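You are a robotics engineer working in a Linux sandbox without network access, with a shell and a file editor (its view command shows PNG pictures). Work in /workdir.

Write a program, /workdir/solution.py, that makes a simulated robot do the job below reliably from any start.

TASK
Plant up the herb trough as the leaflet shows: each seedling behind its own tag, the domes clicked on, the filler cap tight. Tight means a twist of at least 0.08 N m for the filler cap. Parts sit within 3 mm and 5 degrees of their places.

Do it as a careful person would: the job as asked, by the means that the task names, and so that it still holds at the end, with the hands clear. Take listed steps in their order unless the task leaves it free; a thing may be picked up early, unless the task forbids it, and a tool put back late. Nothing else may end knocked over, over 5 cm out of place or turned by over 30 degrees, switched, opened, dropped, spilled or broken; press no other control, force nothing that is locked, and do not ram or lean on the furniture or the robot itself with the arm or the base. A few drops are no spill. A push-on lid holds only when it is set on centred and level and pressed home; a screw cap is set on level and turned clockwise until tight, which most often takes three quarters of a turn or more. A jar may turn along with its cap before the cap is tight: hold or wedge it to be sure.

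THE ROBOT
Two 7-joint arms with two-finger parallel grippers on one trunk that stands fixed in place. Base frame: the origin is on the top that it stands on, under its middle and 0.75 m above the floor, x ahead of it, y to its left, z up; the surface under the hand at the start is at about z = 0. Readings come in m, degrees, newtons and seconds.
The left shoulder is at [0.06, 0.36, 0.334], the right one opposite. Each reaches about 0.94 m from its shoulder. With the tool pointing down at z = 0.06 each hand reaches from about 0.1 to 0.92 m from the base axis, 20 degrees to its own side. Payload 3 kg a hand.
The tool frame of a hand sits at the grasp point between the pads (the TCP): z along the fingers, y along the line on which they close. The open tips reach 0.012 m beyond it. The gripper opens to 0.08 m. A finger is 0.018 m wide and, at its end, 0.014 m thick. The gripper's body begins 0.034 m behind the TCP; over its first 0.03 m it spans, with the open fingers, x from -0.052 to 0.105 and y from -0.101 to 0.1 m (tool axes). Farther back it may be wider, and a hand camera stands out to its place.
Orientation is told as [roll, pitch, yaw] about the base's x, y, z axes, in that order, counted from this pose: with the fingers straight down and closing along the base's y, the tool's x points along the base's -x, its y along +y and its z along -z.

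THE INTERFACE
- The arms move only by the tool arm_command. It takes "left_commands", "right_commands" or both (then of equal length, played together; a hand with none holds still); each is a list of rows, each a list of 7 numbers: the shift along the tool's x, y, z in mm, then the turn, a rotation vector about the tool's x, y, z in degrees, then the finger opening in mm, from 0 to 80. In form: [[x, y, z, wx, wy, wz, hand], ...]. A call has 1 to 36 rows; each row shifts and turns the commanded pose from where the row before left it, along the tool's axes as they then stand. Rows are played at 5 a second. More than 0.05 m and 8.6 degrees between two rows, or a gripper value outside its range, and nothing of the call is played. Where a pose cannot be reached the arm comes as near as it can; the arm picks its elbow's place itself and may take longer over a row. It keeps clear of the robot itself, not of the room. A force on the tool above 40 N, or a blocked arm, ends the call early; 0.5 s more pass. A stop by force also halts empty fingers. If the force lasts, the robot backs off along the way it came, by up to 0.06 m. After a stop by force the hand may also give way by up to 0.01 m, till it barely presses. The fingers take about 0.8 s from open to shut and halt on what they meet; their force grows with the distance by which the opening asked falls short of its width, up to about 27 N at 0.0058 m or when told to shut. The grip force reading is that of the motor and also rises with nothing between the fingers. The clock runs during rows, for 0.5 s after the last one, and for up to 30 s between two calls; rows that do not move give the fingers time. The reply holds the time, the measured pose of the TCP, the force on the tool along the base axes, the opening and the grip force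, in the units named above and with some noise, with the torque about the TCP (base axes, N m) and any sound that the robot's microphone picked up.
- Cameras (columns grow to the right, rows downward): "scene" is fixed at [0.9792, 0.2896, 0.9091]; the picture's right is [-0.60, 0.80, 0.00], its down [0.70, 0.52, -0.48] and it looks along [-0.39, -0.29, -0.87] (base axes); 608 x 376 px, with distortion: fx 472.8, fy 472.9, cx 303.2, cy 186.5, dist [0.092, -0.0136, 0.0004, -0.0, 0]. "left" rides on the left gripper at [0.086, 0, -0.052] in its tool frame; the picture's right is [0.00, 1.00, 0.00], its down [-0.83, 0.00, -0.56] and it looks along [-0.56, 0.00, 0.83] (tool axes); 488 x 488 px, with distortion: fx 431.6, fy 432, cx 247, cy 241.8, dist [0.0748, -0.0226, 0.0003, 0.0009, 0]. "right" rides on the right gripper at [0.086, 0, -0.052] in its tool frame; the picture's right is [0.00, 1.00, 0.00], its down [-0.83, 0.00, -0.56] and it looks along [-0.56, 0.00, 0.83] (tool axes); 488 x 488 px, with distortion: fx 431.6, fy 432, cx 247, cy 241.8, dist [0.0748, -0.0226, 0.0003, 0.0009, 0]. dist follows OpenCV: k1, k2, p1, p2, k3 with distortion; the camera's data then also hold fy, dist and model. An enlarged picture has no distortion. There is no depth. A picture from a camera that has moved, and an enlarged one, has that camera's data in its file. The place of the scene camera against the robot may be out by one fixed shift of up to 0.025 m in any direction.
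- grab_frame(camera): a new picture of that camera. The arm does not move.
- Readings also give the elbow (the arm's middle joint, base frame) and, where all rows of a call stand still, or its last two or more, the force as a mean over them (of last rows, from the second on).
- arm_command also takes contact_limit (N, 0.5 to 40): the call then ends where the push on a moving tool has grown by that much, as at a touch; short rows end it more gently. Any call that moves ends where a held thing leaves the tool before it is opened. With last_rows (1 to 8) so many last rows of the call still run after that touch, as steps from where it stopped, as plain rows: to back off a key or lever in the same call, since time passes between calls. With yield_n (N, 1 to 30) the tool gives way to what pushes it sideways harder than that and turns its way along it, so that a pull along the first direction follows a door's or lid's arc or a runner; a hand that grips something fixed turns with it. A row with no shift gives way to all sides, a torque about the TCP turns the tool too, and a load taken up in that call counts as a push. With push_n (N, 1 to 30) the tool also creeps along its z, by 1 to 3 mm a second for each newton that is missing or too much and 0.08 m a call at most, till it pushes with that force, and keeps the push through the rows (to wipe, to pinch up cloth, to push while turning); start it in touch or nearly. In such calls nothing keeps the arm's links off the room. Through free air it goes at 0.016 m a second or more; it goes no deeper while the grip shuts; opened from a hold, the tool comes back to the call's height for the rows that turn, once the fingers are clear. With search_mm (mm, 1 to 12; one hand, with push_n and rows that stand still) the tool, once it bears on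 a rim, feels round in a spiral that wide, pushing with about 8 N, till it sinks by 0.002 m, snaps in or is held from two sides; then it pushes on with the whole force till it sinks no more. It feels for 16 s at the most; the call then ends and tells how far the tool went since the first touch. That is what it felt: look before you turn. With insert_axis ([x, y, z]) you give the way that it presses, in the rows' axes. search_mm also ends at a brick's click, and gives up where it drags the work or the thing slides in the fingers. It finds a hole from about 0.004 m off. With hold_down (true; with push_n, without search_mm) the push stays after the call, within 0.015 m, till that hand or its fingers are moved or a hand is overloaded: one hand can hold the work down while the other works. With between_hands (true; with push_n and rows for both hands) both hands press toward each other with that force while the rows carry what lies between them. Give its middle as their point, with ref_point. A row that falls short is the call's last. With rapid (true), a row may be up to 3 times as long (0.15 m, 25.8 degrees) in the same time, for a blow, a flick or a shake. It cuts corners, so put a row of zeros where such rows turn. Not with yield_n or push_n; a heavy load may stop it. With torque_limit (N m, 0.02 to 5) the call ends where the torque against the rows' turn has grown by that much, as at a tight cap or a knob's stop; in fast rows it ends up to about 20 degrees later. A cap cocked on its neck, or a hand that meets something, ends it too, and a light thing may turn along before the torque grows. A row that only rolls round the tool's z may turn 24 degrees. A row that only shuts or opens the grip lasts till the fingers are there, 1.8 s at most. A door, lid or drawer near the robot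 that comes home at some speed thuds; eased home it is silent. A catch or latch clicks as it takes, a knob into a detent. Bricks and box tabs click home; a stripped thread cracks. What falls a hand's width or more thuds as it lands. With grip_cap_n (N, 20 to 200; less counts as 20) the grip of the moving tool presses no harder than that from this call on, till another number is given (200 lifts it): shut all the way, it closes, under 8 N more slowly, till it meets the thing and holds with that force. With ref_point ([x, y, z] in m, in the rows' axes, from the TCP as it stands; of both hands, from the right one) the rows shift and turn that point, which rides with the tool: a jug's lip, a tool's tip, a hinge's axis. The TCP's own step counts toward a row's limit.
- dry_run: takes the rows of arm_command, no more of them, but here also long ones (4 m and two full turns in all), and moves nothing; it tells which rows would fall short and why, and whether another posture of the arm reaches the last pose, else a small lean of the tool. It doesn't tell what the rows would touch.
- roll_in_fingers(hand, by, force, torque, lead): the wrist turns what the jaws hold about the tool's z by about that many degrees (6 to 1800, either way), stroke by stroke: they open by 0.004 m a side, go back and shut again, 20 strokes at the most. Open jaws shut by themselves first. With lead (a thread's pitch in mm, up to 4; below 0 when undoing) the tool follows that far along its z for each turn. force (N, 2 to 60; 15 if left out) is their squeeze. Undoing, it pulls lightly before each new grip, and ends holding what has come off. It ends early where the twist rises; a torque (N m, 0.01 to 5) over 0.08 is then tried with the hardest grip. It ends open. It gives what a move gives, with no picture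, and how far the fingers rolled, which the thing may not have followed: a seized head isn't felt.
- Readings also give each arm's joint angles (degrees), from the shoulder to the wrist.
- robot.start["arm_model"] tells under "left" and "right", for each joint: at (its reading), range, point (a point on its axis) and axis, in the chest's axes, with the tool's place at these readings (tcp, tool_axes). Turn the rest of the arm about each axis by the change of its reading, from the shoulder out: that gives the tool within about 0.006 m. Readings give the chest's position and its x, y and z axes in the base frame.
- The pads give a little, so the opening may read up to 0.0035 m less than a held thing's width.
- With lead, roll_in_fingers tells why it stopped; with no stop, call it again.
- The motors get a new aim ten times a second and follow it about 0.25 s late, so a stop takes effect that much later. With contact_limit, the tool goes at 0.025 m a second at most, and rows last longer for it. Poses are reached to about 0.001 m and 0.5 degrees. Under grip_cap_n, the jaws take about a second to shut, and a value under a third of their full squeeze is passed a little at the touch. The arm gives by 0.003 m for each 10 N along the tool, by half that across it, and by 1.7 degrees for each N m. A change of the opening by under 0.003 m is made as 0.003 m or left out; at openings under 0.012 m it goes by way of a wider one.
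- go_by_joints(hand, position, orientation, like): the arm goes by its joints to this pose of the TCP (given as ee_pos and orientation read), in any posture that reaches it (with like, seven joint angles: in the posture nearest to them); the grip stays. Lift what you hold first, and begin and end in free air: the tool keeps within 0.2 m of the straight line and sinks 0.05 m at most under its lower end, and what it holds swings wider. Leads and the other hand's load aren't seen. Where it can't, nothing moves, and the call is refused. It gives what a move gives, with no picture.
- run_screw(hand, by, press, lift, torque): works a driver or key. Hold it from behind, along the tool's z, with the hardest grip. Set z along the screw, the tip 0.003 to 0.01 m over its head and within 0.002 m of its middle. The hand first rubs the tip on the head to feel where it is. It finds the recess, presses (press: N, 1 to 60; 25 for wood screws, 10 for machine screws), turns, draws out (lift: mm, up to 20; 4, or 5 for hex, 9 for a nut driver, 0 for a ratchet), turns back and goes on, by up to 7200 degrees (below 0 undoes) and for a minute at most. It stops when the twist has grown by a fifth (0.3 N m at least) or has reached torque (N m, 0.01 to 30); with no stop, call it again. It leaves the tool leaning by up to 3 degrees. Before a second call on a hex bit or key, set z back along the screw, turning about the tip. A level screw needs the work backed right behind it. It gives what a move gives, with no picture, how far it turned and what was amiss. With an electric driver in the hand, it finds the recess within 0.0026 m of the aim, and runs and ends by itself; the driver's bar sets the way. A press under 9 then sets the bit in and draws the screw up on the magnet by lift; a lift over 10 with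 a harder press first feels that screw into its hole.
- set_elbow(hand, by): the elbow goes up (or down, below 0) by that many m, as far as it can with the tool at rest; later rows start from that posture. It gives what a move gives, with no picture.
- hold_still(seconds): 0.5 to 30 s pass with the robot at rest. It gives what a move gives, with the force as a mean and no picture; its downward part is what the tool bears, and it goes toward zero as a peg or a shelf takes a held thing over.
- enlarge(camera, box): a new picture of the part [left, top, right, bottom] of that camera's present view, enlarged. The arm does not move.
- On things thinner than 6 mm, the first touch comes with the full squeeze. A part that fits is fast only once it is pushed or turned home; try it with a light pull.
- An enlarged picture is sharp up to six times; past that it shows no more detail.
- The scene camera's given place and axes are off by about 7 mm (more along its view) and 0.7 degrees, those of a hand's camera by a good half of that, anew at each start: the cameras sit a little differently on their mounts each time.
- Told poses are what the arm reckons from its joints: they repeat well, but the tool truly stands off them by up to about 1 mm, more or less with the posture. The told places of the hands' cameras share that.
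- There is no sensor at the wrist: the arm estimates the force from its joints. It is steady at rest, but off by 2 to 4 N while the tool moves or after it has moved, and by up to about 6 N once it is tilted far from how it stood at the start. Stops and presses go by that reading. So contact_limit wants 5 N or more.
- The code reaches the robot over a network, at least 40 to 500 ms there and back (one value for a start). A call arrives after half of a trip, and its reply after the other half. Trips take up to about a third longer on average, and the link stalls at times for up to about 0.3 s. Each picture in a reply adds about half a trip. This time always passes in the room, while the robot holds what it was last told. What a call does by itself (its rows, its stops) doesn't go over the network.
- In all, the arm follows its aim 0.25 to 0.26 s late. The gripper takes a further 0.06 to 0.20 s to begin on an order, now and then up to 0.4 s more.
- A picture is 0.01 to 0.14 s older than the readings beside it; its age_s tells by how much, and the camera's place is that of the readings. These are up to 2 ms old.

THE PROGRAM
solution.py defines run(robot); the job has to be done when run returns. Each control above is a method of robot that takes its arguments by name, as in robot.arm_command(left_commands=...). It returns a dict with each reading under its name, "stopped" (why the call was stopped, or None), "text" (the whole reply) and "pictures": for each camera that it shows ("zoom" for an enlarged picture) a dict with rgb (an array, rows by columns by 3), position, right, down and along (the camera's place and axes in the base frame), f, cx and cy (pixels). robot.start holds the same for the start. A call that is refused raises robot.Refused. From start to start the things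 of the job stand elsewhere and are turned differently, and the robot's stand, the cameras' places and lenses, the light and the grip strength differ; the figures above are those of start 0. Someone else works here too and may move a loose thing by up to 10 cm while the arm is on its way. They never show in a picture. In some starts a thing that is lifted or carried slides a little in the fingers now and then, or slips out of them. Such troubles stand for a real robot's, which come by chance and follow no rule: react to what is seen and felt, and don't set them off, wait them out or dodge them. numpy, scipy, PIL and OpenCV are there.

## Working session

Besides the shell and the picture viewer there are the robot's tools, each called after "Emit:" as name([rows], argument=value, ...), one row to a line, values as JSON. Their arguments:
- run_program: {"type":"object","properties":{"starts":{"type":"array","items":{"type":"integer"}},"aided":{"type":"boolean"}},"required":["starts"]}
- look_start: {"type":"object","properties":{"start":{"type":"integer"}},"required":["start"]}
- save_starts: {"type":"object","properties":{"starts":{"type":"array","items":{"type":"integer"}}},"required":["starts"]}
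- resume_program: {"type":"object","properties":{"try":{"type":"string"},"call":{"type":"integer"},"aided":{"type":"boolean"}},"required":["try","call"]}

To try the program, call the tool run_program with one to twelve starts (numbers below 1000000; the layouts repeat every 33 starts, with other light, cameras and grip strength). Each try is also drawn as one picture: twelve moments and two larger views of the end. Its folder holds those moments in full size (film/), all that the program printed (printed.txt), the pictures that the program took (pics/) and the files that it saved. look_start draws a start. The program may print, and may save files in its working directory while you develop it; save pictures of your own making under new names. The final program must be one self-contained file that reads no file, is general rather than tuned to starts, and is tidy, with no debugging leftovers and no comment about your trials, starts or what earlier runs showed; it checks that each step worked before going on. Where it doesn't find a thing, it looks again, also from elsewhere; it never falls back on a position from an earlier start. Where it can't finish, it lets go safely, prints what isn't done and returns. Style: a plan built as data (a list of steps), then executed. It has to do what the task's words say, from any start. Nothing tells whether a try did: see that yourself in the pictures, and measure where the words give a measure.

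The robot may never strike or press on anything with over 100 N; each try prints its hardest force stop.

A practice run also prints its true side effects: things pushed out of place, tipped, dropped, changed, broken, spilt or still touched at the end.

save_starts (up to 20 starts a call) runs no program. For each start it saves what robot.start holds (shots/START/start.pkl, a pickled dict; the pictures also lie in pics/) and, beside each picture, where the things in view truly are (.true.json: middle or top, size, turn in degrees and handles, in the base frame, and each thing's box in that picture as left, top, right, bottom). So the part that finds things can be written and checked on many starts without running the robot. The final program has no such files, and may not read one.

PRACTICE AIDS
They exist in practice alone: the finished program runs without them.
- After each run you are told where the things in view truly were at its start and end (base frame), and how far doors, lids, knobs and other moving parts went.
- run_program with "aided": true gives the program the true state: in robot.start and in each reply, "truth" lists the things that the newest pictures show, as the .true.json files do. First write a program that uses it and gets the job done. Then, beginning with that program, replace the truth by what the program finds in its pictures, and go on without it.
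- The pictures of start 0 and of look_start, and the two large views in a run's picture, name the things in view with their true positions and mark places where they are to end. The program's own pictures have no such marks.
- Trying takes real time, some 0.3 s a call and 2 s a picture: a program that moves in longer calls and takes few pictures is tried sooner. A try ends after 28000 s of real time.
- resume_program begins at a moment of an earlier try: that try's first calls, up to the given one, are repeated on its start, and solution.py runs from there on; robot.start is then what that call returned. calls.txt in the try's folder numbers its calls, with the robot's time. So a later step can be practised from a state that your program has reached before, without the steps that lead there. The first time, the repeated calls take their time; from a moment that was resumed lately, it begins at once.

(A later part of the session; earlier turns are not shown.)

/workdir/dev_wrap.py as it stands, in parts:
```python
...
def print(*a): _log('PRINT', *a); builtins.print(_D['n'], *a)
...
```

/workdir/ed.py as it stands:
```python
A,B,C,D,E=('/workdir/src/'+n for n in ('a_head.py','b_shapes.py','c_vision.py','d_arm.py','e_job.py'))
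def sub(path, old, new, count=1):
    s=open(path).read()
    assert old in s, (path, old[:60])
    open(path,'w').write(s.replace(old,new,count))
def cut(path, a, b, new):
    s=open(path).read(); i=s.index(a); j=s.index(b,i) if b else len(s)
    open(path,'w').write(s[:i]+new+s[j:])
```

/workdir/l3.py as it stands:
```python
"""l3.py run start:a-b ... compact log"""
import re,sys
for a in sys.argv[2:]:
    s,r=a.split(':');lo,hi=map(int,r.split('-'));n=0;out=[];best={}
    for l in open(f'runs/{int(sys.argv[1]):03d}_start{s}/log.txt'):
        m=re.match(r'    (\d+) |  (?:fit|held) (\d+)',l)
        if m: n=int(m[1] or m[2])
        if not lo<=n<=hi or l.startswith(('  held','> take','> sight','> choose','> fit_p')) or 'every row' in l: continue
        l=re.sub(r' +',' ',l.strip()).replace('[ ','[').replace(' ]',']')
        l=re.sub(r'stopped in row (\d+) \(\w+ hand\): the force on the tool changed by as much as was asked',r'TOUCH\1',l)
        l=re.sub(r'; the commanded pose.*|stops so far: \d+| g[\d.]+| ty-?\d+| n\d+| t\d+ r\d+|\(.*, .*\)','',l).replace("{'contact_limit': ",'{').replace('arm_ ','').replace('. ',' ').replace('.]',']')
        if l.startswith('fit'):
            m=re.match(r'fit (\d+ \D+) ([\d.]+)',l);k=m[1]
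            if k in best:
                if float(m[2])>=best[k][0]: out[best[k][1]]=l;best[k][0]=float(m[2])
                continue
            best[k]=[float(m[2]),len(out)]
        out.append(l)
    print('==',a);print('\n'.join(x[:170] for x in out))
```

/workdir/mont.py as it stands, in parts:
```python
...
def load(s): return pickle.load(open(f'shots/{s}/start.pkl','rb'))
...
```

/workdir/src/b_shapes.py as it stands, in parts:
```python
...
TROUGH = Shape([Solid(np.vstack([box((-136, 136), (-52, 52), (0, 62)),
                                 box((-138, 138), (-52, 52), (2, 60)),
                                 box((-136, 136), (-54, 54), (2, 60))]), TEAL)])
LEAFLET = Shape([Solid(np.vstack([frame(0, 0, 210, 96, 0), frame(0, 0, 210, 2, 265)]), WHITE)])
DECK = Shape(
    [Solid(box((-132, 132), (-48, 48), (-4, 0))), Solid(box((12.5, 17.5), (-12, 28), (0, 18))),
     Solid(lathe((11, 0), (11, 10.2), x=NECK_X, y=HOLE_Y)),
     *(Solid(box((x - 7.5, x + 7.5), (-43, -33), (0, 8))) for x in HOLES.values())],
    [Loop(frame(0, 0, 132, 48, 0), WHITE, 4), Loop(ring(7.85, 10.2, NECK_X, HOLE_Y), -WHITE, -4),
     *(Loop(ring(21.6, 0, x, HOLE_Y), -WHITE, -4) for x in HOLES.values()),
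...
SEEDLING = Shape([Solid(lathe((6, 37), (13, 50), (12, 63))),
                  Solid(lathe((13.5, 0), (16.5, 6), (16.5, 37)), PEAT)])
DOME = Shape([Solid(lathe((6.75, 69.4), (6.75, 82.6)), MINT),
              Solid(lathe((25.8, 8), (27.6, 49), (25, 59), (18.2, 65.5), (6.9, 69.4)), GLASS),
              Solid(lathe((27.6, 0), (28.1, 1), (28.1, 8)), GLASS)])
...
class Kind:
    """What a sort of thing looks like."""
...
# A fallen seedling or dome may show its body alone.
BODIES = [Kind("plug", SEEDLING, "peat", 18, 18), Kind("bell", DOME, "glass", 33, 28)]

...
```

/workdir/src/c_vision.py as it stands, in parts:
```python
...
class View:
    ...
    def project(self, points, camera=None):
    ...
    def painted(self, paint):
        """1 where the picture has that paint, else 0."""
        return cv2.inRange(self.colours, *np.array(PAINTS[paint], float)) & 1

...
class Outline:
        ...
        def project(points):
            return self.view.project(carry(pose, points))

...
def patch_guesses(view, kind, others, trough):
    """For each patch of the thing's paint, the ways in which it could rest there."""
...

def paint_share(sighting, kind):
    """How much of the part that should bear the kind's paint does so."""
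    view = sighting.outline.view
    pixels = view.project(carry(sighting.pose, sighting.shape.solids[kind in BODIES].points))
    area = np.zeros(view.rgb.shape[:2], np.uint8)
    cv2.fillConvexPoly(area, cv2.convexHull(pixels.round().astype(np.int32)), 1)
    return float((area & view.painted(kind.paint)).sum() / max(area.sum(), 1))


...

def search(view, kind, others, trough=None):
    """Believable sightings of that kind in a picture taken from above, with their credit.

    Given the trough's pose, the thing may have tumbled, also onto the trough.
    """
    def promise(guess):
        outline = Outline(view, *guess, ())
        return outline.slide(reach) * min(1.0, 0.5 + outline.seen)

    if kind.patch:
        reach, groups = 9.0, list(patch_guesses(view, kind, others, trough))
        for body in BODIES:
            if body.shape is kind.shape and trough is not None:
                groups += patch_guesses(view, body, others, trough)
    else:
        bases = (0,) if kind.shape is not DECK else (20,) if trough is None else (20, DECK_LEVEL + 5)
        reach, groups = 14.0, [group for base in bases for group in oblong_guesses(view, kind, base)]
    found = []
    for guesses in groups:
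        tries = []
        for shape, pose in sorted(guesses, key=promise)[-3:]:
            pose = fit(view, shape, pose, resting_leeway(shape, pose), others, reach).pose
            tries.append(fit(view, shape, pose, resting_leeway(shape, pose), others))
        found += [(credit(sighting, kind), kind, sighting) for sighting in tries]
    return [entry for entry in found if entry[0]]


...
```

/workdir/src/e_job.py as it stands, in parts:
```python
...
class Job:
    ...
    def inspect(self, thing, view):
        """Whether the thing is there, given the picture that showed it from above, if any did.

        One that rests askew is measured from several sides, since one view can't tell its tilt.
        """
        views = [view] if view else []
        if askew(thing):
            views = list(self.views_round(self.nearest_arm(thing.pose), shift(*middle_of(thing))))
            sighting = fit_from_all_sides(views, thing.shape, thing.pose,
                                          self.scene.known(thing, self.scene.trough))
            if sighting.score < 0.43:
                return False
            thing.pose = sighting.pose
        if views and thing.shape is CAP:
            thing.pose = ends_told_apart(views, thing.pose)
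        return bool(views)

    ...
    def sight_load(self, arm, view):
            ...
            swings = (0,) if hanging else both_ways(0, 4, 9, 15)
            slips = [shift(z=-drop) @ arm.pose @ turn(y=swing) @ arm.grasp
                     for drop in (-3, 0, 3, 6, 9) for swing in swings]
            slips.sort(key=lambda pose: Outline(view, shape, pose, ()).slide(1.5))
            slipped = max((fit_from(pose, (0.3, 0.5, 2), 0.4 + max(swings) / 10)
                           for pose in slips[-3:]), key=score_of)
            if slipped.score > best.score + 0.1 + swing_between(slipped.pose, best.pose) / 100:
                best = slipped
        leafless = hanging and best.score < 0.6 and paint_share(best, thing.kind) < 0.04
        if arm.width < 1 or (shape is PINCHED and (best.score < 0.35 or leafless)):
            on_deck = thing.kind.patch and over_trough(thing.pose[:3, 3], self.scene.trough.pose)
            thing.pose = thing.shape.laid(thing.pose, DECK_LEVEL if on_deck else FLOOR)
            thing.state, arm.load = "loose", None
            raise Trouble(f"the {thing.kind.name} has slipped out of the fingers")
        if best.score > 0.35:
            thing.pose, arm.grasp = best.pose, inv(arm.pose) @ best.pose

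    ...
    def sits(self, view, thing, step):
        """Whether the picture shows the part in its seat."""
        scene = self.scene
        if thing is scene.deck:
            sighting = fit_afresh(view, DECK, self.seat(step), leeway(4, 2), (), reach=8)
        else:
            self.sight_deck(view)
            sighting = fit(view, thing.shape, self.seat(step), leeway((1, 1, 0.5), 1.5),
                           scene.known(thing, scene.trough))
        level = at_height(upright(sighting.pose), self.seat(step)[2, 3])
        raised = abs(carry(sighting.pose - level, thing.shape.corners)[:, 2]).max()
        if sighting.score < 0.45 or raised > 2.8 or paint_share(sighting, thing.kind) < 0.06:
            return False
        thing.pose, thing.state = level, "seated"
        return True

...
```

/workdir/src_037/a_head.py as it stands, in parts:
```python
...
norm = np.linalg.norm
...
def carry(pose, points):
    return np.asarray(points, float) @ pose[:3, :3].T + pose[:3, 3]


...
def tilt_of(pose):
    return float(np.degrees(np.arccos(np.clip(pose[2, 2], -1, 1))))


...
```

```bash
cd /workdir && python - <<'E'
from ed import *
cut(C,'def paint_share','def search','''def paint_share(view, pose, solid, paint):
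    """How much of a solid at that pose shows that paint."""
    pixels = view.project(carry(pose, solid.points))
    area = np.zeros(view.rgb.shape[:2], np.uint8)
    cv2.fillConvexPoly(area, cv2.convexHull(pixels.round().astype(np.int32)), 1)
    return float((area & view.painted(paint)).sum() / max(area.sum(), 1))


def own_paint(view, pose, kind):
    """How much of the part that should bear the kind's paint does so."""
    return paint_share(view, pose, kind.shape.solids[0], kind.paint)


def bears_paint(view, pose, kind):
    """Whether enough of its paint shows for a thing of that kind to be there."""
    least = 0.04 if kind.shape in (TROUGH, DECK) else 0.1
    body = BODIES.get(kind.shape)
    if body and tilt_of(pose) > 45 and paint_share(view, pose, body.shape.solids[1], body.paint) > 0.4:
        least = 0.01 if kind.shape is SEEDLING else 0.0
    return own_paint(view, pose, kind) >= least


def credit(sighting, kind):
    """How much speaks for a new sighting; 0 if it is not to be believed."""
    outline, view = sighting.outline, sighting.outline.view
    clear = outline.normals[outline.contrast > 0.2]
    cornered = np.linalg.eigvalsh(clear.T @ clear)[0] > (1.5 if kind.standing else 4)
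    if kind.patch:
        seen = 0.55 if sighting.score > 0.9 else 0.75
    else:
        seen = 0.1 if kind.shape is LEAFLET else 0.45
    if sighting.score < 0.62 or outline.seen < seen or not (
            cornered and bears_paint(view, sighting.pose, kind)):
        return 0.0
    return sighting.score + 0.3 * outline.seen + 0.5 * np.sqrt(own_paint(view, sighting.pose, kind))


''')
sub(B,'BODIES = [Kind("plug", SEEDLING, "peat", 18, 18), Kind("bell", DOME, "glass", 33, 28)]','BODIES = {SEEDLING: Kind("plug", SEEDLING, "peat", 18, 18), DOME: Kind("bell", DOME, "glass", 33, 28)}')
sub(C,'''        for body in BODIES:
            if body.shape is kind.shape and trough is not None:
                groups += patch_guesses(view, body, others, trough)
''','''        if kind.shape in BODIES and trough is not None:
            groups += patch_guesses(view, BODIES[kind.shape], others, trough)
''')
sub(E,'paint_share(best, thing.kind)','own_paint(view, best.pose, thing.kind)')
sub(E,'paint_share(sighting, thing.kind)','own_paint(view, sighting.pose, thing.kind)')
sub(E,'''            if sighting.score < 0.43:
''','''            painted = sum(bears_paint(each, sighting.pose, thing.kind) for each in views)
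            if sighting.score < 0.43 or painted < 2:
''')
E
grep -n "paint_share" src/*.py | cut -c1-120; python l3.py 40 21:58-63 21:120-150 | grep -v "dry" | cut -c1-200
```

```text
src/c_vision.py:433:def paint_share(view, pose, solid, paint):
src/c_vision.py:443:    return paint_share(view, pose, kind.shape.solids[0], kind.paint)
src/c_vision.py:450:    if body and tilt_of(pose) > 45 and paint_share(view, pose, body.shape.solids[1], body.paint) > 0
== 21:58-63
> pick right pot at45.5 lean0
61 r 10 [650.8 -140.3 114.3] [-0.2 -0.1 29.7] F [-1.2 -0.2 1.1] w66.0 j12
fit 62 pot 0.09 1.00 [644.4 -126.9 5.7] y28.0 l[0 -0] d [-0.3 0.7 1] ERR [-11.6 -50.9 5.2] tt0
PRINT pot: the pot is not where it was
> recover
63 r 3 [650.5 -139.9 164.3] [-0.3 -0.3 29.7] F [-1.4 -0.7 -0.1] w66.0 j12
== 21:120-150
> pick left pot at45.5 lean30
128 go_b l 0 {'hand': 'left', 'position': [0.4026, 0.5589, 0.359], 'orientation': [0.0, -0.09999999999999377, -0.30000000000000004], 'like': [-25.0, -35.3, 0.0, 141.9, -2
129 l 36 [240 -365.5 167] [0.1 30 -14] F [-0.9 -3.1 0.9] w66.0 j31 left hand out of reach, approached as far as the arm can: row 35 (row 35: the arm is stretched; short b
130 l 3 [240.1 -365.5 121.8] [0 30 -14.5] F [0.5 -1.7 1.9] w66.0 j30
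131 l 2 [238.9 -367.6 111.9] [-0.1 29.8 -14.5] F [0.1 -2.5 1.6] w66.0 j30 the left forearm leant on something, up to 18 N [0.183, 0.058, 0.3361] [60.5, 77.0, 30.2, 30.7, 
fit 132 pot 0.91 1.00 [208.6 -362.2 2] y-14.0 l[-0 0.2] d [-0 -0 -0] ERR [-0.3 -1.2 1.5] tt0
133 l 9 {8} [239.4 -369.2 112.7] [-0.5 29.6 -14.6] F [-1.5 -2.4 0.8] w66.0 j30 the left forearm leant on something, up to 39 N | hardest press of base, trunk or arm so fa
PRINT pot: the hand met something on its way to the pot
> recover
134 l 3 [241.5 -369 116.5] [-0.5 29.6 -14.5] F [-0.8 -2.5 1] w66.0 j30 left hand out of reach, approached as far as the arm can: row 1 (row 1: the arm is stretched; short
135 go_b l 0 {'hand': 'left', 'position': [0.2415, -0.369, 0.1165], 'orientation': [-0.4999999999999999, 29.600000000000016, -14.500000000000005], 'like': [91.0, 77.8, 0.
136 l 36 [397.6 558.5 358.1] [-0.1 0.4 0.2] F [-0.9 -2.1 1.2] w66.0 j-28 hardest press of base, trunk or arm so far: 38 N | 
137 l 2 [397.7 558.5 358.1] [-0.1 0.3 0.2] F [-0.9 -2.1 1.6] w66.0 j-28 hardest press of base, trunk or arm so far: 38 N | 
138 r 22 [548.7 -62.1 248.4] [-0.2 34 30.8] F [-2.3 -1.6 1] w79.4 j13 hardest press of base, trunk or arm so far: 38 N | 
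fit 139 deck 1.00 0.79 [513.3 -85.7 60.6] y96.6 l[0 -0] d [-0 -0.6 0] ERR [-0.7 -0.7 0.6] tt0
SAVE c139
140 r 18 [250.1 -361.9 237] [0 34 -1.2] F [-0.5 -0.7 -0.2] w79.4 j-2 hardest press of base, trunk or arm so far: 38 N | 
> inspect pot
142 r 13 [400.4 -558.1 359.8] [-0.2 0 0.2] F [-1.4 0.3 0.2] w79.4 j-19 hardest press of base, trunk or arm so far: 38 N | 
```

```bash
cd /workdir && grep -l "leant on" runs/*/log.txt; grep -h "leant on" runs/*/log.txt | sed -E 's/ +/ /g; s/F \[[^]]*\]//; s/\| hardest[^[]*//' | cut -c1-230 | awk 'NR%3==1' | head -12; python - <<'E'
import pickle,numpy as np
st=pickle.load(open('shots/21/start.pkl','rb'));m=st['arm_model']['left']
P=np.array(m['point'])*1000;print(P.round(),m['range'],np.array(m['tcp'])*1000)
print(np.linalg.norm(P[3]-P[1]),np.linalg.norm(P[5]-P[3]),st['left_elbow'])
E
```

```text
runs/022_start22/log.txt
runs/033_start1/log.txt
runs/033_start8/log.txt
runs/034_start25/log.txt
runs/034_start26/log.txt
runs/040_start21/log.txt
 335 arm_ r 8 {'contact_limit': 8} [434.6 57.8 58.7] [ 18.7 34.9 178.5]  w33.9 g0.0 the right forearm leant on something, up to 8 N
 119 arm_ r 3 [ 360.4 -159.7 52.2] [ 0.1 10.1 150.3]  w28.4 g25.1 the right forearm leant on something, up to 31 N | stops so far: 1 | stopped in row 3 (right hand): the arm was blocked (forearm on something outside); the commande
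 432 arm_ r 1 [508.9 260.2 30.6] [ 0. 9.8 60.7]  w36.1 g0.1 the right upper arm leant on something, up to 14 N
 355 arm_ l 3 [ 491.8 -329.8 72.8] [-0.7 30.1 59.3]  w30.2 g1.8 the left upper arm leant on something, up to 43 N [0.1951, 0.064, 0.362] [-103.9, -74.9, 133.7, 55.3, 82.5, 66.7, 81.7]
 441 arm_ l 16 [ 494.5 -329.4 94.9] [-0.6 29.8 59.8]  w30.4 g1.6 the left upper arm leant on something, up to 40 N [0.1851, 0.0589, 0.3609] [-100.2, -77.1, 123.0, 56.0, 90.9, 72.4, 82.6]
 531 arm_ l 1 [525.7 209.5 27.1] [ -0.1 24.1 -84.6]  w35.7 g0.0 the left forearm leant on something, up to 6 N [0.09, 0.0359, 0.3569] [-81.6, -80.8, 109.9, 123.6, 67.4, 62.8, -97.9]
 534 arm_ l 1 [525.3 209.7 27.1] [ 0. 24.1 -84.5]  w32.7 g3.5 the left forearm leant on something, up to 5 N [0.0898, 0.0361, 0.3571] [-81.5, -80.8, 109.9, 123.7, 67.5, 62.8, -97.9]
 537 arm_ l 1 [525.3 209.7 27. ] [ 0. 24.1 -84.5]  w36.5 g0.0 the left forearm leant on something, up to 5 N [0.0898, 0.0361, 0.3571] [-81.5, -80.7, 109.9, 123.7, 67.5, 62.8, -97.9]
 540 arm_ l 1 [525.3 209.7 27. ] [ 0. 24.1 -84.5]  w32.3 g2.3 the left forearm leant on something, up to 5 N [0.0898, 0.0361, 0.3571] [-81.5, -80.7, 109.9, 123.7, 67.5, 62.8, -97.9]
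 543 arm_ l 1 [525.3 209.7 27. ] [ 0. 24.1 -84.5]  w36.3 g0.1 the left forearm leant on something, up to 5 N [0.0898, 0.0361, 0.3571] [-81.5, -80.8, 109.9, 123.7, 67.5, 62.8, -97.9]
 546 arm_ l 1 [525.4 209.7 27.2] [ 0. 24.1 -84.5]  w31.0 g0.0 the left forearm leant on something, up to 5 N [0.0898, 0.0361, 0.3571] [-81.5, -80.7, 109.9, 123.7, 67.5, 62.8, -97.9]
 549 arm_ l 1 [525.4 209.7 27.1] [ 0. 24.1 -84.5]  w31.5 g2.3 the left forearm leant on something, up to 5 N [0.0898, 0.0361, 0.3571] [-81.5, -80.8, 109.9, 123.7, 67.5, 62.8, -97.9]
[[ 60. 360.   0.]
 [ 60. 360.   0.]
 [ 31. 360. 315.]
 [113. 363. 322.]
 [496. 375. 235.]
 [496. 375. 235.]
 [584. 377. 128.]] [[-164.0, 164.0], [-99.0, 99.0], [-164.0, 164.0], [6.0, 174.0], [-164.0, 164.0], [-33.0, 179.0], [-209.0, 119.0]] [583.7 377.4  27.7]
326.62533582072285 392.80044551909555 [0.113, 0.3629, 0.6559]
```

```bash
cd /workdir && cp -r src src_041pre && wc -l src/*.py && cat build.sh && cat src/a_head.py src/b_shapes.py
```

```text
  134 src/a_head.py
  168 src/b_shapes.py
  599 src/c_vision.py
  207 src/d_arm.py
  713 src/e_job.py
 1821 total
#!/bin/sh
# ./build.sh [dev]
cd /workdir
cat src/a_head.py src/b_shapes.py src/c_vision.py src/d_arm.py src/e_job.py > solution.py
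[ "$1" = dev ] && cat dev_wrap.py $2 >> solution.py
python -m py_compile solution.py && wc -l solution.py
"""Plants up the herb trough: deck, filler cap, pots, seedlings, tags, domes.

Lengths are in mm, angles in degrees, poses are 4 x 4 matrices in the base frame.
Things are found by colour and located by fitting their edges in the hand cameras' pictures.
"""
import itertools
from contextlib import suppress
from dataclasses import dataclass, field
from functools import cached_property

import cv2
import numpy as np
from scipy.ndimage import gaussian_filter1d
from scipy.spatial import ConvexHull
from scipy.spatial.transform import Rotation


class Trouble(Exception):
    """A step did not go as it should."""


class Stuck(Trouble):
    """A part did not go into its seat, and is still held."""


class Strayed(Stuck):
    """The trough is not where it was."""


class OutOfReach(Trouble):
    """No hand can take a thing in the way that was asked."""


# ---------------------------------------------------------------- geometry

inv = np.linalg.inv
norm = np.linalg.norm
DOWN = np.diag([-1.0, 1.0, -1.0, 1.0])


def shift(x=0.0, y=0.0, z=0.0):
    pose = np.eye(4)
    pose[:3, 3] = x, y, z
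    return pose


def turn(x=0.0, y=0.0, z=0.0):
    pose = np.eye(4)
    pose[:3, :3] = cv2.Rodrigues(np.radians([float(x), float(y), float(z)]))[0]
    return pose


def turn_of(pose):
    return Rotation.from_matrix(pose[:3, :3]).as_rotvec(degrees=True)


def carry(pose, points):
    return np.asarray(points, float) @ pose[:3, :3].T + pose[:3, 3]


def nudged(pose, step):
    """The pose shifted by step[:3] and turned about its own origin by step[3:]."""
    result = turn(*step[3:]) @ pose
    result[:3, 3] = pose[:3, 3] + step[:3]
    return result


def at_height(pose, z):
    return shift(z=z - pose[2, 3]) @ pose


def wrapped(angle):
    return (angle + 180.0) % 360.0 - 180.0


def heading(vector):
    return float(np.degrees(np.arctan2(vector[1], vector[0])))


def tilt_of(pose):
    return float(np.degrees(np.arccos(np.clip(pose[2, 2], -1, 1))))


def swing_between(a, b):
    """The angle between the z axes of two poses."""
    return tilt_of(inv(a) @ b)


def lean_and_yaw(pose):
    """Splits an orientation into a yaw and the lean (a rotation vector) that follows it."""
    axis = np.array([-pose[1, 2], pose[0, 2] + 1e-12, 0.0])
    lean = axis / norm(axis) * tilt_of(pose)
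    return lean, heading((turn(*-lean) @ pose)[:, 0])


def yaw_of(pose):
    return lean_and_yaw(pose)[1]


def upright(pose):
    return shift(*pose[:3, 3]) @ turn(z=yaw_of(pose))


def apart(a, b):
    """Distance between two poses as seen from above."""
    return float(norm(a[:2, 3] - b[:2, 3]))


def ring(radius, z, x=0.0, y=0.0, count=36):
    angles = np.linspace(0, 2 * np.pi, count, endpoint=False)
    return np.c_[x + radius * np.cos(angles), y + radius * np.sin(angles), np.full(count, z)]


def lathe(*profile, x=0.0, y=0.0):
    return np.vstack([ring(radius, z, x, y, 48) for radius, z in profile])


def box(xs, ys, zs):
    return np.array(list(itertools.product(xs, ys, zs)), float)


def frame(x, y, half_x, half_y, z):
    return np.array([[x - half_x, y - half_y, z], [x + half_x, y - half_y, z],
                     [x + half_x, y + half_y, z], [x - half_x, y + half_y, z]], float)


def both_ways(*angles):
    return tuple(sorted({way * angle for angle in angles for way in (1, -1)}))


def span(low, high, step):
    return np.linspace(low, high, int(np.ceil((high - low) / step)) + 1)



# ---------------------------------------------------------------- shapes

def tint(usual, other=None):
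    """Weights of log red, green and blue whose sum drops by about 1 across a thing's outline.

    The other weights serve where the thing stands before a quite different background.
    """
    return np.array([usual, other or usual], float)


WHITE = tint((0.6, 0.3, 0.6))
DARK = tint((-0.6, -0.4, -0.2))
PEAT = tint((-1.0, -0.3, 0.0), (3.0, -1.0, -1.7))
TEAL = tint((-1.2, 0.4, 0.8))
BLUE = tint((-1.0, -0.3, 1.3))
GLASS = tint((-6.0, 1.5, 0.7))
MINT = tint((-2.5, 4.0, -1.5), (-1.0, 2.0, 0.0))
GREEN = tint((-1.5, 2.0, -0.5))
YELLOW = tint((0.0, 2.0, -1.6))
PURPLE = tint((0.0, -2.0, 1.7))


class Solid:
    """A convex piece of a thing; with a tint, its silhouette is looked for in pictures."""

    def __init__(self, points, tint=None):
        hull = ConvexHull(points)
        self.points, self.tint = points[hull.vertices], tint
        self.faces = np.unique(hull.equations.round(4), axis=0)
        self.triangles = points[hull.simplices]

    def entry(self, eye, points, margin):
        """Where each sight line enters, in mm beyond its point; infinite where it misses."""
        lines = points - eye
        rate = lines @ self.faces[:, :3].T + 1e-9
        share = (margin - self.faces[:, :3] @ eye - self.faces[:, 3]) / rate
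        enter = np.where(rate < 0, share, 0).max(axis=1)
        leave = np.where(rate > 0, share, np.inf).min(axis=1)
        return np.where(enter < leave, (enter - 1) * norm(lines, axis=1), np.inf)

    def skin(self, spacing):
        """Points spread over the surface."""
        found = []
        for a, b, c in self.triangles:
            shares = span(0, 1, spacing / max(norm(b - a), norm(c - a)))
            u, v = (grid.ravel() for grid in np.meshgrid(shares, shares))
            found.append((a + np.outer(u, b - a) + np.outer(v, c - a))[u + v < 1.001])
        found = np.vstack(found)
        return found[np.unique((found / spacing).round(), axis=0, return_index=True)[1]]


@dataclass
class Loop:
    """A closed edge, with the tint inside it."""
    points: np.ndarray
    tint: np.ndarray
    wall: float = 0.0  # depth of the wall that drops from it: outside it, or (below 0) inside
    owner: Solid = None


@dataclass(eq=False)
class Shape:
    """The form and look of one kind of thing, about its own origin with z up."""
    solids: list  # the first one bears its paint
    marks: list = field(default_factory=list)  # edges other than silhouettes
    fallen: np.ndarray = field(default_factory=lambda: turn(x=90))  # how it lies on its side

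    def __post_init__(self):
        self.corners = np.vstack([solid.points for solid in self.solids])
        self.middle = (self.corners.min(axis=0) + self.corners.max(axis=0)) / 2
        self.radius = norm(self.corners - self.middle, axis=1).max()

    def lowest(self, pose):
        return carry(pose, self.corners)[:, 2].min()

    def laid(self, pose, ground):
        """The pose moved up or down until the shape touches that level."""
        return shift(z=ground - self.lowest(pose)) @ pose

    @cached_property
    def skin(self):
        return np.vstack([solid.skin(max(3.0, self.radius / 25)) for solid in self.solids])


HOLES = {"basil": -90.0, "chive": -20.0, "red kale": 50.0}
HOLE_Y, SOCKET_Y, NECK_X = 8.0, -38.0, 108.0
DECK_LEVEL = 60.0

TROUGH = Shape([Solid(np.vstack([box((-136, 136), (-52, 52), (0, 62)),
                                 box((-138, 138), (-52, 52), (2, 60)),
                                 box((-136, 136), (-54, 54), (2, 60))]), TEAL)])
LEAFLET = Shape([Solid(np.vstack([frame(0, 0, 210, 96, 0), frame(0, 0, 210, 2, 265)]), WHITE)])
DECK = Shape(
    [Solid(box((-132, 132), (-48, 48), (-4, 0))), Solid(box((12.5, 17.5), (-12, 28), (0, 18))),
     Solid(lathe((11, 0), (11, 10.2), x=NECK_X, y=HOLE_Y)),
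     *(Solid(box((x - 7.5, x + 7.5), (-43, -33), (0, 8))) for x in HOLES.values())],
    [Loop(frame(0, 0, 132, 48, 0), WHITE, 4), Loop(ring(7.85, 10.2, NECK_X, HOLE_Y), -WHITE, -4),
     *(Loop(ring(21.6, 0, x, HOLE_Y), -WHITE, -4) for x in HOLES.values()),
     *(Loop(frame(x, SOCKET_Y, 4.5, 2, 8), -WHITE, -4) for x in HOLES.values())])
CAP = Shape([Solid(lathe((14.6, 0), (14.6, 16)), BLUE)])
POT = Shape([Solid(lathe((28.3, 38.5), (28.3, 42.2)), DARK),
             Solid(lathe((24.6, 42.2), (23.6, 53)), DARK),
             Solid(lathe((16.4, 0), (20.1, 38.5)), DARK)],
            [Loop(ring(19.5, 53), 3 * DARK, -2)], turn(x=73))
SEEDLING = Shape([Solid(lathe((6, 37), (13, 50), (12, 63))),
                  Solid(lathe((13.5, 0), (16.5, 6), (16.5, 37)), PEAT)])
DOME = Shape([Solid(lathe((6.75, 69.4), (6.75, 82.6)), MINT),
              Solid(lathe((25.8, 8), (27.6, 49), (25, 59), (18.2, 65.5), (6.9, 69.4)), GLASS),
              Solid(lathe((27.6, 0), (28.1, 1), (28.1, 8)), GLASS)])
PINCHED = Shape([Solid(solid.points * (1, 0.93, 1), solid.tint) for solid in SEEDLING.solids])
KNOB = Shape([Solid(lathe((6.9, 69.4), (6.9, 82.6)), MINT)])  # what shows clearly of a held dome
RACK = Shape([Solid(box((-10, 10), (-8, 8), (-1, 18)))])


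def tag_shape(colour, *more):
    faces = (-1.4, 1.4)
    plate = np.vstack([box((-20, 20), faces, (19.3, 37)), box((-19, 19), faces, (18.3, 38))])
    return Shape([Solid(plate, colour), Solid(box((-4, 4), faces, (0, 18.3)), colour), *more])


# A paint is a range of log(red / green), log(blue / green) and lightness against the picture's.
PAINTS = {
    "white": ((-0.14, -0.2, 0.12), (0.13, 0.12, 3)), "paper": ((-0.14, -0.19, -0.4), (0.1, 0.1, 3)),
    "teal": ((-2, -0.2, -3), (-0.12, 0.25, 3)), "blue": ((-2, 0.12, -3), (-0.08, 2, 3)),
    "black": ((-0.12, -0.2, -3), (0.1, 0.1, -0.3)), "mint": ((-0.4, -0.36, 0.15), (0.0, 0.03, 3)),
    "green": ((-2, -3, -3), (-0.3, -0.45, 3)), "olive": ((-0.33, -3, -3), (-0.03, -0.5, 3)),
    "purple": ((0.15, 0.12, -3), (2, 2, 3)), "yellow": ((-0.08, -3, -0.6), (0.36, -0.7, 3)),
    "lime": ((-2, -3, -3), (-0.12, -0.35, 3)), "wood": ((0.03, -1.2, -0.5), (0.7, -0.1, 0.6)),
    "peat": ((0.04, -0.3, -3), (0.35, 0.04, -0.35)),
    "glass": ((-0.08, -0.3, -0.25), (0.08, -0.07, 0.25)),
}


@dataclass(eq=False)
class Kind:
    """What a sort of thing looks like."""
    name: str
    shape: Shape
    paint: str
    level: float  # height on the thing at which its paint shows
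    patch: float = 0.0  # radius of that patch of paint; none for the large oblong things
    standing: Shape = None  # its shape where it stands in a rack

    def mark(self, pose):
        """Where its paint shows."""
        return carry(pose, [0, 0, self.level])


KINDS = {kind.name: kind for kind in [
    Kind("trough", TROUGH, "teal", 62), Kind("deck", DECK, "white", 0),
    Kind("leaflet", LEAFLET, "paper", 0), Kind("filler cap", CAP, "blue", 12, 15),
    Kind("pot", POT, "black", 42, 28), Kind("dome", DOME, "mint", 77, 7),
    *(Kind(f"{herb} seedling", SEEDLING, paint, 52, 12)
      for herb, paint in zip(HOLES, ("green", "olive", "purple"))),
    *(Kind(f"{herb} tag", tag_shape(colour), paint, 32, 12, tag_shape(colour, *RACK.solids))
      for herb, paint, colour in zip(HOLES, ("lime", "yellow", "purple"), (GREEN, YELLOW, PURPLE))),
]}
# A fallen seedling or dome may show its body alone.
BODIES = {SEEDLING: Kind("plug", SEEDLING, "peat", 18, 18), DOME: Kind("bell", DOME, "glass", 33, 28)}


@dataclass(eq=False)
class Thing:
    kind: Kind
    shape: Shape
    pose: np.ndarray = None  # None while it is not known where the thing is
    state: str = "loose"  # or "held", "seated" or "fixed"
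```

```bash
cd /workdir && cat src/d_arm.py
```

```text
# ---------------------------------------------------------------- arms

WRIST_MIDDLE = {"left": -45.0, "right": 45.0}
WRIST_SWING = 150.0
STRETCH = (235.0, 712.0)  # least and greatest distance from the shoulder to the wrist
GIVE = 0.45  # mm that the arm gives for each newton along the tool
BODY = ([(-23, -104, -110), (23, 104, -32)], [(-54, -20, -110), (-23, 20, -43)],
        [(23, -23, -110), (113, 23, -46)], [(84, -23, -46), (107, 23, -38)],
        [(-65, -65, -290), (65, 65, -110)])  # boxes round the gripper, the camera and the wrist
BODY_CORNERS = np.vstack([box(*np.transpose(each)) for each in BODY])


def finger_points(width, side, margin):
    y = np.array([-margin, 14 + margin, 25 + margin]) + width / 2
    return np.vstack([box((-9 - margin, 9 + margin), side * y[:2], (12 + margin,)),
                      box((-11 - margin, 11 + margin), side * y[::2], (-22, -34))])


def hand_boxes(width):
    """Low and high corners of boxes round the fingers and the hand's body (tool frame)."""
    y = width / 2
    fingers = [np.sort([(-9, side * y, top), (9, side * (y + thick), bottom)], axis=0)
               for side in (-1, 1) for thick, top, bottom in ((14, 12, -6), (19, -6, -14),
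                                                              (25, -14, -34))]
    return [*fingers, *BODY]


def clearance(pose, boxes, obstacles):
    """Least distance from these boxes of a hand at that pose to the obstacles, up to 30 mm."""
    points = carry(inv(pose), obstacles)
    points = points[np.all((points > np.min(boxes, axis=(0, 1)) - 30)
                           & (points < np.max(boxes, axis=(0, 1)) + 30), axis=1)]
    gaps = [np.maximum(low - points, points - high) for low, high in np.array(boxes)]
    return min((norm(gap.clip(0, None), axis=1) + gap.max(axis=1).clip(None, 0)).min(initial=30.0)
               for gap in gaps)


class Arm:
    """One arm with its gripper and camera."""

    def __init__(self, robot, side):
        self.robot, self.side = robot, side
        self.load, self.grasp = None, None  # the held thing, and its pose in the tool frame
        self.hold, self.origin = None, None  # how it is held, and where it may be put back
        self.read(robot.start)
        self.opening = 80.0
        self.shoulder = 1000 * np.add(robot.start["chest position"],
                                      robot.start["arm_model"][side]["point"][0])
        self.rest = shift(400, 1.55 * self.shoulder[1], 360) @ DOWN
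        self.mount = inv(self.pose) @ camera_pose(robot.start["pictures"][side])
        self.trim = None  # how the camera truly sits against its told place

    def arrive(self, pose):
        self.pose = pose
        if self.load:
            self.load.pose = pose @ self.grasp

    def read(self, reply):
        roll, pitch, yaw = reply[self.side + "_orientation"]
        self.arrive(shift(*(1000 * np.array(reply[self.side + "_ee_pos"])))
                    @ turn(z=yaw) @ turn(y=pitch) @ turn(x=roll) @ DOWN)
        self.joints = np.array(reply[self.side + "_joint angles"])
        self.force = np.array(reply[self.side + "_contact_force"])
        self.width = 1000 * reply[self.side + "_grip_width"]
        self.stopped = reply["stopped"] or ""
        self.text = reply["text"]

    def fingers(self, margin):
        return [Solid(carry(self.pose, finger_points(self.width, side, margin))) for side in (-1, 1)]

    def look(self, *other_fingers):
        picture = self.robot.grab_frame(camera=self.side)["pictures"][self.side]
        self.arrive(camera_pose(picture) @ inv(self.mount))
        margin, trim = (7.0, np.eye(4)) if self.trim is None else (0.7, self.trim)
        return View(picture, trim, [*self.fingers(margin), *other_fingers])

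    def azimuth(self, pose):
        return heading(pose[:3, 3] - self.shoulder)

    def facing(self, place, yaw, pitch, distance):
        """The tool pose from which the camera looks at that place."""
        tool = turn(z=yaw) @ turn(y=pitch) @ DOWN
        return shift(*(place[:3, 3] - carry(tool @ self.mount, [0, 0, distance]))) @ tool

    def wrist(self, pose):
        """Where the wrist's middle joint is."""
        axis, homeward = pose[:3, 2], (self.shoulder - pose[:3, 3]) * (1, 1, 0)
        aside = homeward - (homeward @ axis) * axis
        return carry(pose, [0, 0, -207]) + 88 * aside / norm(aside)

    def wrist_turn(self, pose):
        """Roughly how far the last joint stands from the middle of its range."""
        return wrapped(yaw_of(pose @ DOWN) - self.azimuth(pose) - WRIST_MIDDLE[self.side])

    def strain(self, pose):
        """0 for a pose that is easy to reach, 1 or more at the arm's limits."""
        to_shoulder = self.shoulder - carry(pose, [0, 0, -207])
        along = to_shoulder @ pose[:3, 2]
        stretch = np.hypot(along, norm(to_shoulder - along * pose[:3, 2]) - 88)
        return max(abs(2 * (stretch - STRETCH[0]) / np.ptp(STRETCH) - 1) ** 4,
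                   (self.wrist_turn(pose) / WRIST_SWING) ** 2)

    def between(self, start, goal, step, ease=False):
        """Poses on the way to the goal, turning the way round that the wrist allows."""
        leans = [lean_and_yaw(pose @ DOWN)[0] for pose in (start, goal)]
        yaws = [self.wrist_turn(pose) + self.azimuth(pose) + WRIST_MIDDLE[self.side]
                for pose in (start, goal)]
        way = goal[:3, 3] - start[:3, 3]
        angle = abs(yaws[1] - yaws[0]) + norm(leans[1] - leans[0])
        rows = max(norm(way) / step, angle / min(8.0, step), 1e-3)
        shares = np.linspace(0, 1, int(np.ceil(rows * (np.pi / 2 if ease else 1))) + 1)[1:]
        if ease:
            shares = (1 - np.cos(np.pi * shares)) / 2
        return [shift(*(start[:3, 3] + s * way)) @ turn(*(leans[0] + s * (leans[1] - leans[0])))
                @ turn(z=yaws[0] + s * (yaws[1] - yaws[0])) @ DOWN for s in shares]

    def route(self, goals, step, ease=False):
        """Poses through the goals; the last lies whole mm and half degrees away, as the arm moves."""
        last = goals[-1]
        whole = np.r_[(last - self.pose)[:3, 3].round(), (2 * turn_of(last @ inv(self.pose))).round() / 2]
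        poses = [self.pose]
        for goal in [*goals[:-1], nudged(self.pose, whole)]:
            poses += self.between(poses[-1], goal, step, ease)
        return poses[1:]

    def commands(self, start, poses):
        steps = [inv(a) @ b for a, b in zip([start, *poses], poses)]
        rows = [[*map(float, step[:3, 3]), *map(float, turn_of(step)), self.opening] for step in steps]
        return {self.side + "_commands": rows}

    def can_reach(self, *goals):
        poses = [self.pose]
        for goal in goals:
            poses += self.between(poses[-1], goal, 40.0)[::-3][::-1]
        return "fall short" not in self.robot.dry_run(**self.commands(self.pose, poses[1:]))["text"]

    def play(self, poses, **options):
        """Goes through these poses, until something stops the arm."""
        poses = [self.pose, *poses]
        for first in range(0, len(poses) - 1, 36):
            commands = self.commands(poses[first], poses[first + 1:first + 37])
            self.read(self.robot.arm_command(**commands, **options))
            if self.stopped:
                break

    def move(self, *goals):
        """Moves through free air."""
        for _ in range(2):
            route = self.route(goals, 30.0 if self.load else 45.0, ease=True)
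            self.play(route + route[-1:])
            goals, off = goals[-1:], inv(self.pose) @ goals[-1]
            if self.stopped or norm(off[:3, 3]) > 20 or norm(turn_of(off)) > 6:
                raise Trouble(self.stopped or f"the {self.side} hand fell short of its goal")
            if norm(off[:3, 3]) < 5 and norm(turn_of(off)) < 2:
                break

    def untwist(self):
        """Brings the elbow back up where many moves have let it wander sideways."""
        base, shoulder, twist, *rest = map(float, self.joints)
        if abs(twist) > 25:
            angles = Rotation.from_matrix((self.pose @ DOWN)[:3, :3]).as_euler("xyz", degrees=True)
            with suppress(self.robot.Refused):
                self.read(self.robot.go_by_joints(
                    hand=self.side, position=(self.pose[:3, 3] / 1000).tolist(),
                    orientation=angles.tolist(), like=[base + twist, shoulder, 0.0, *rest]))

    def lower(self, goal, step, limit):
        """Moves slowly, and tells whether a push of so many newtons ended the move."""
        self.play(self.route([goal], step), contact_limit=limit)
        return bool(self.stopped)

    def jiggle(self, reach, swing, force):
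        """Presses lightly while circling and twisting a little, so that a part finds its way in."""
        shares = np.linspace(0, 1, 36)
        sizes = np.minimum(1.3 * shares, 5 * (1 - shares))
        self.play([self.pose @ shift(size * reach * np.cos(angle), size * reach * np.sin(angle))
                   @ turn(z=size * swing * np.sin(0.6 * angle))
                   for size, angle in zip(sizes, 7 * np.pi * shares)], push_n=force)

    def roll(self, **options):
        """Turns what is held in the fingers, and gives the angle."""
        reply = self.robot.roll_in_fingers(hand=self.side, **options)
        self.read(reply)
        self.opening = min(self.width, 80.0)
        return reply["fingers rolled"]

    def grip(self, opening):
        self.opening = float(opening)
        self.play([self.pose] * 3)
        if self.stopped:
            self.play([self.pose] * 3)

    def pinch(self, width):
        """Closes lightly on a soft thing of that width.

        The jaws squeeze hard if asked for much less than the width, and make small changes only
        by chance, so they are asked for a little less again and again until they bear on it.
        """
        for less in np.linspace(0.85, 2.8, 13):
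            for self.opening in (width + 3.0, float(width - less)):
                self.play([self.pose])
            if width - 4.5 < self.width < width - 1.95:
                self.grip(self.width + 0.6)
                if width - 4.5 < self.width < width - 1.85:
                    break
```

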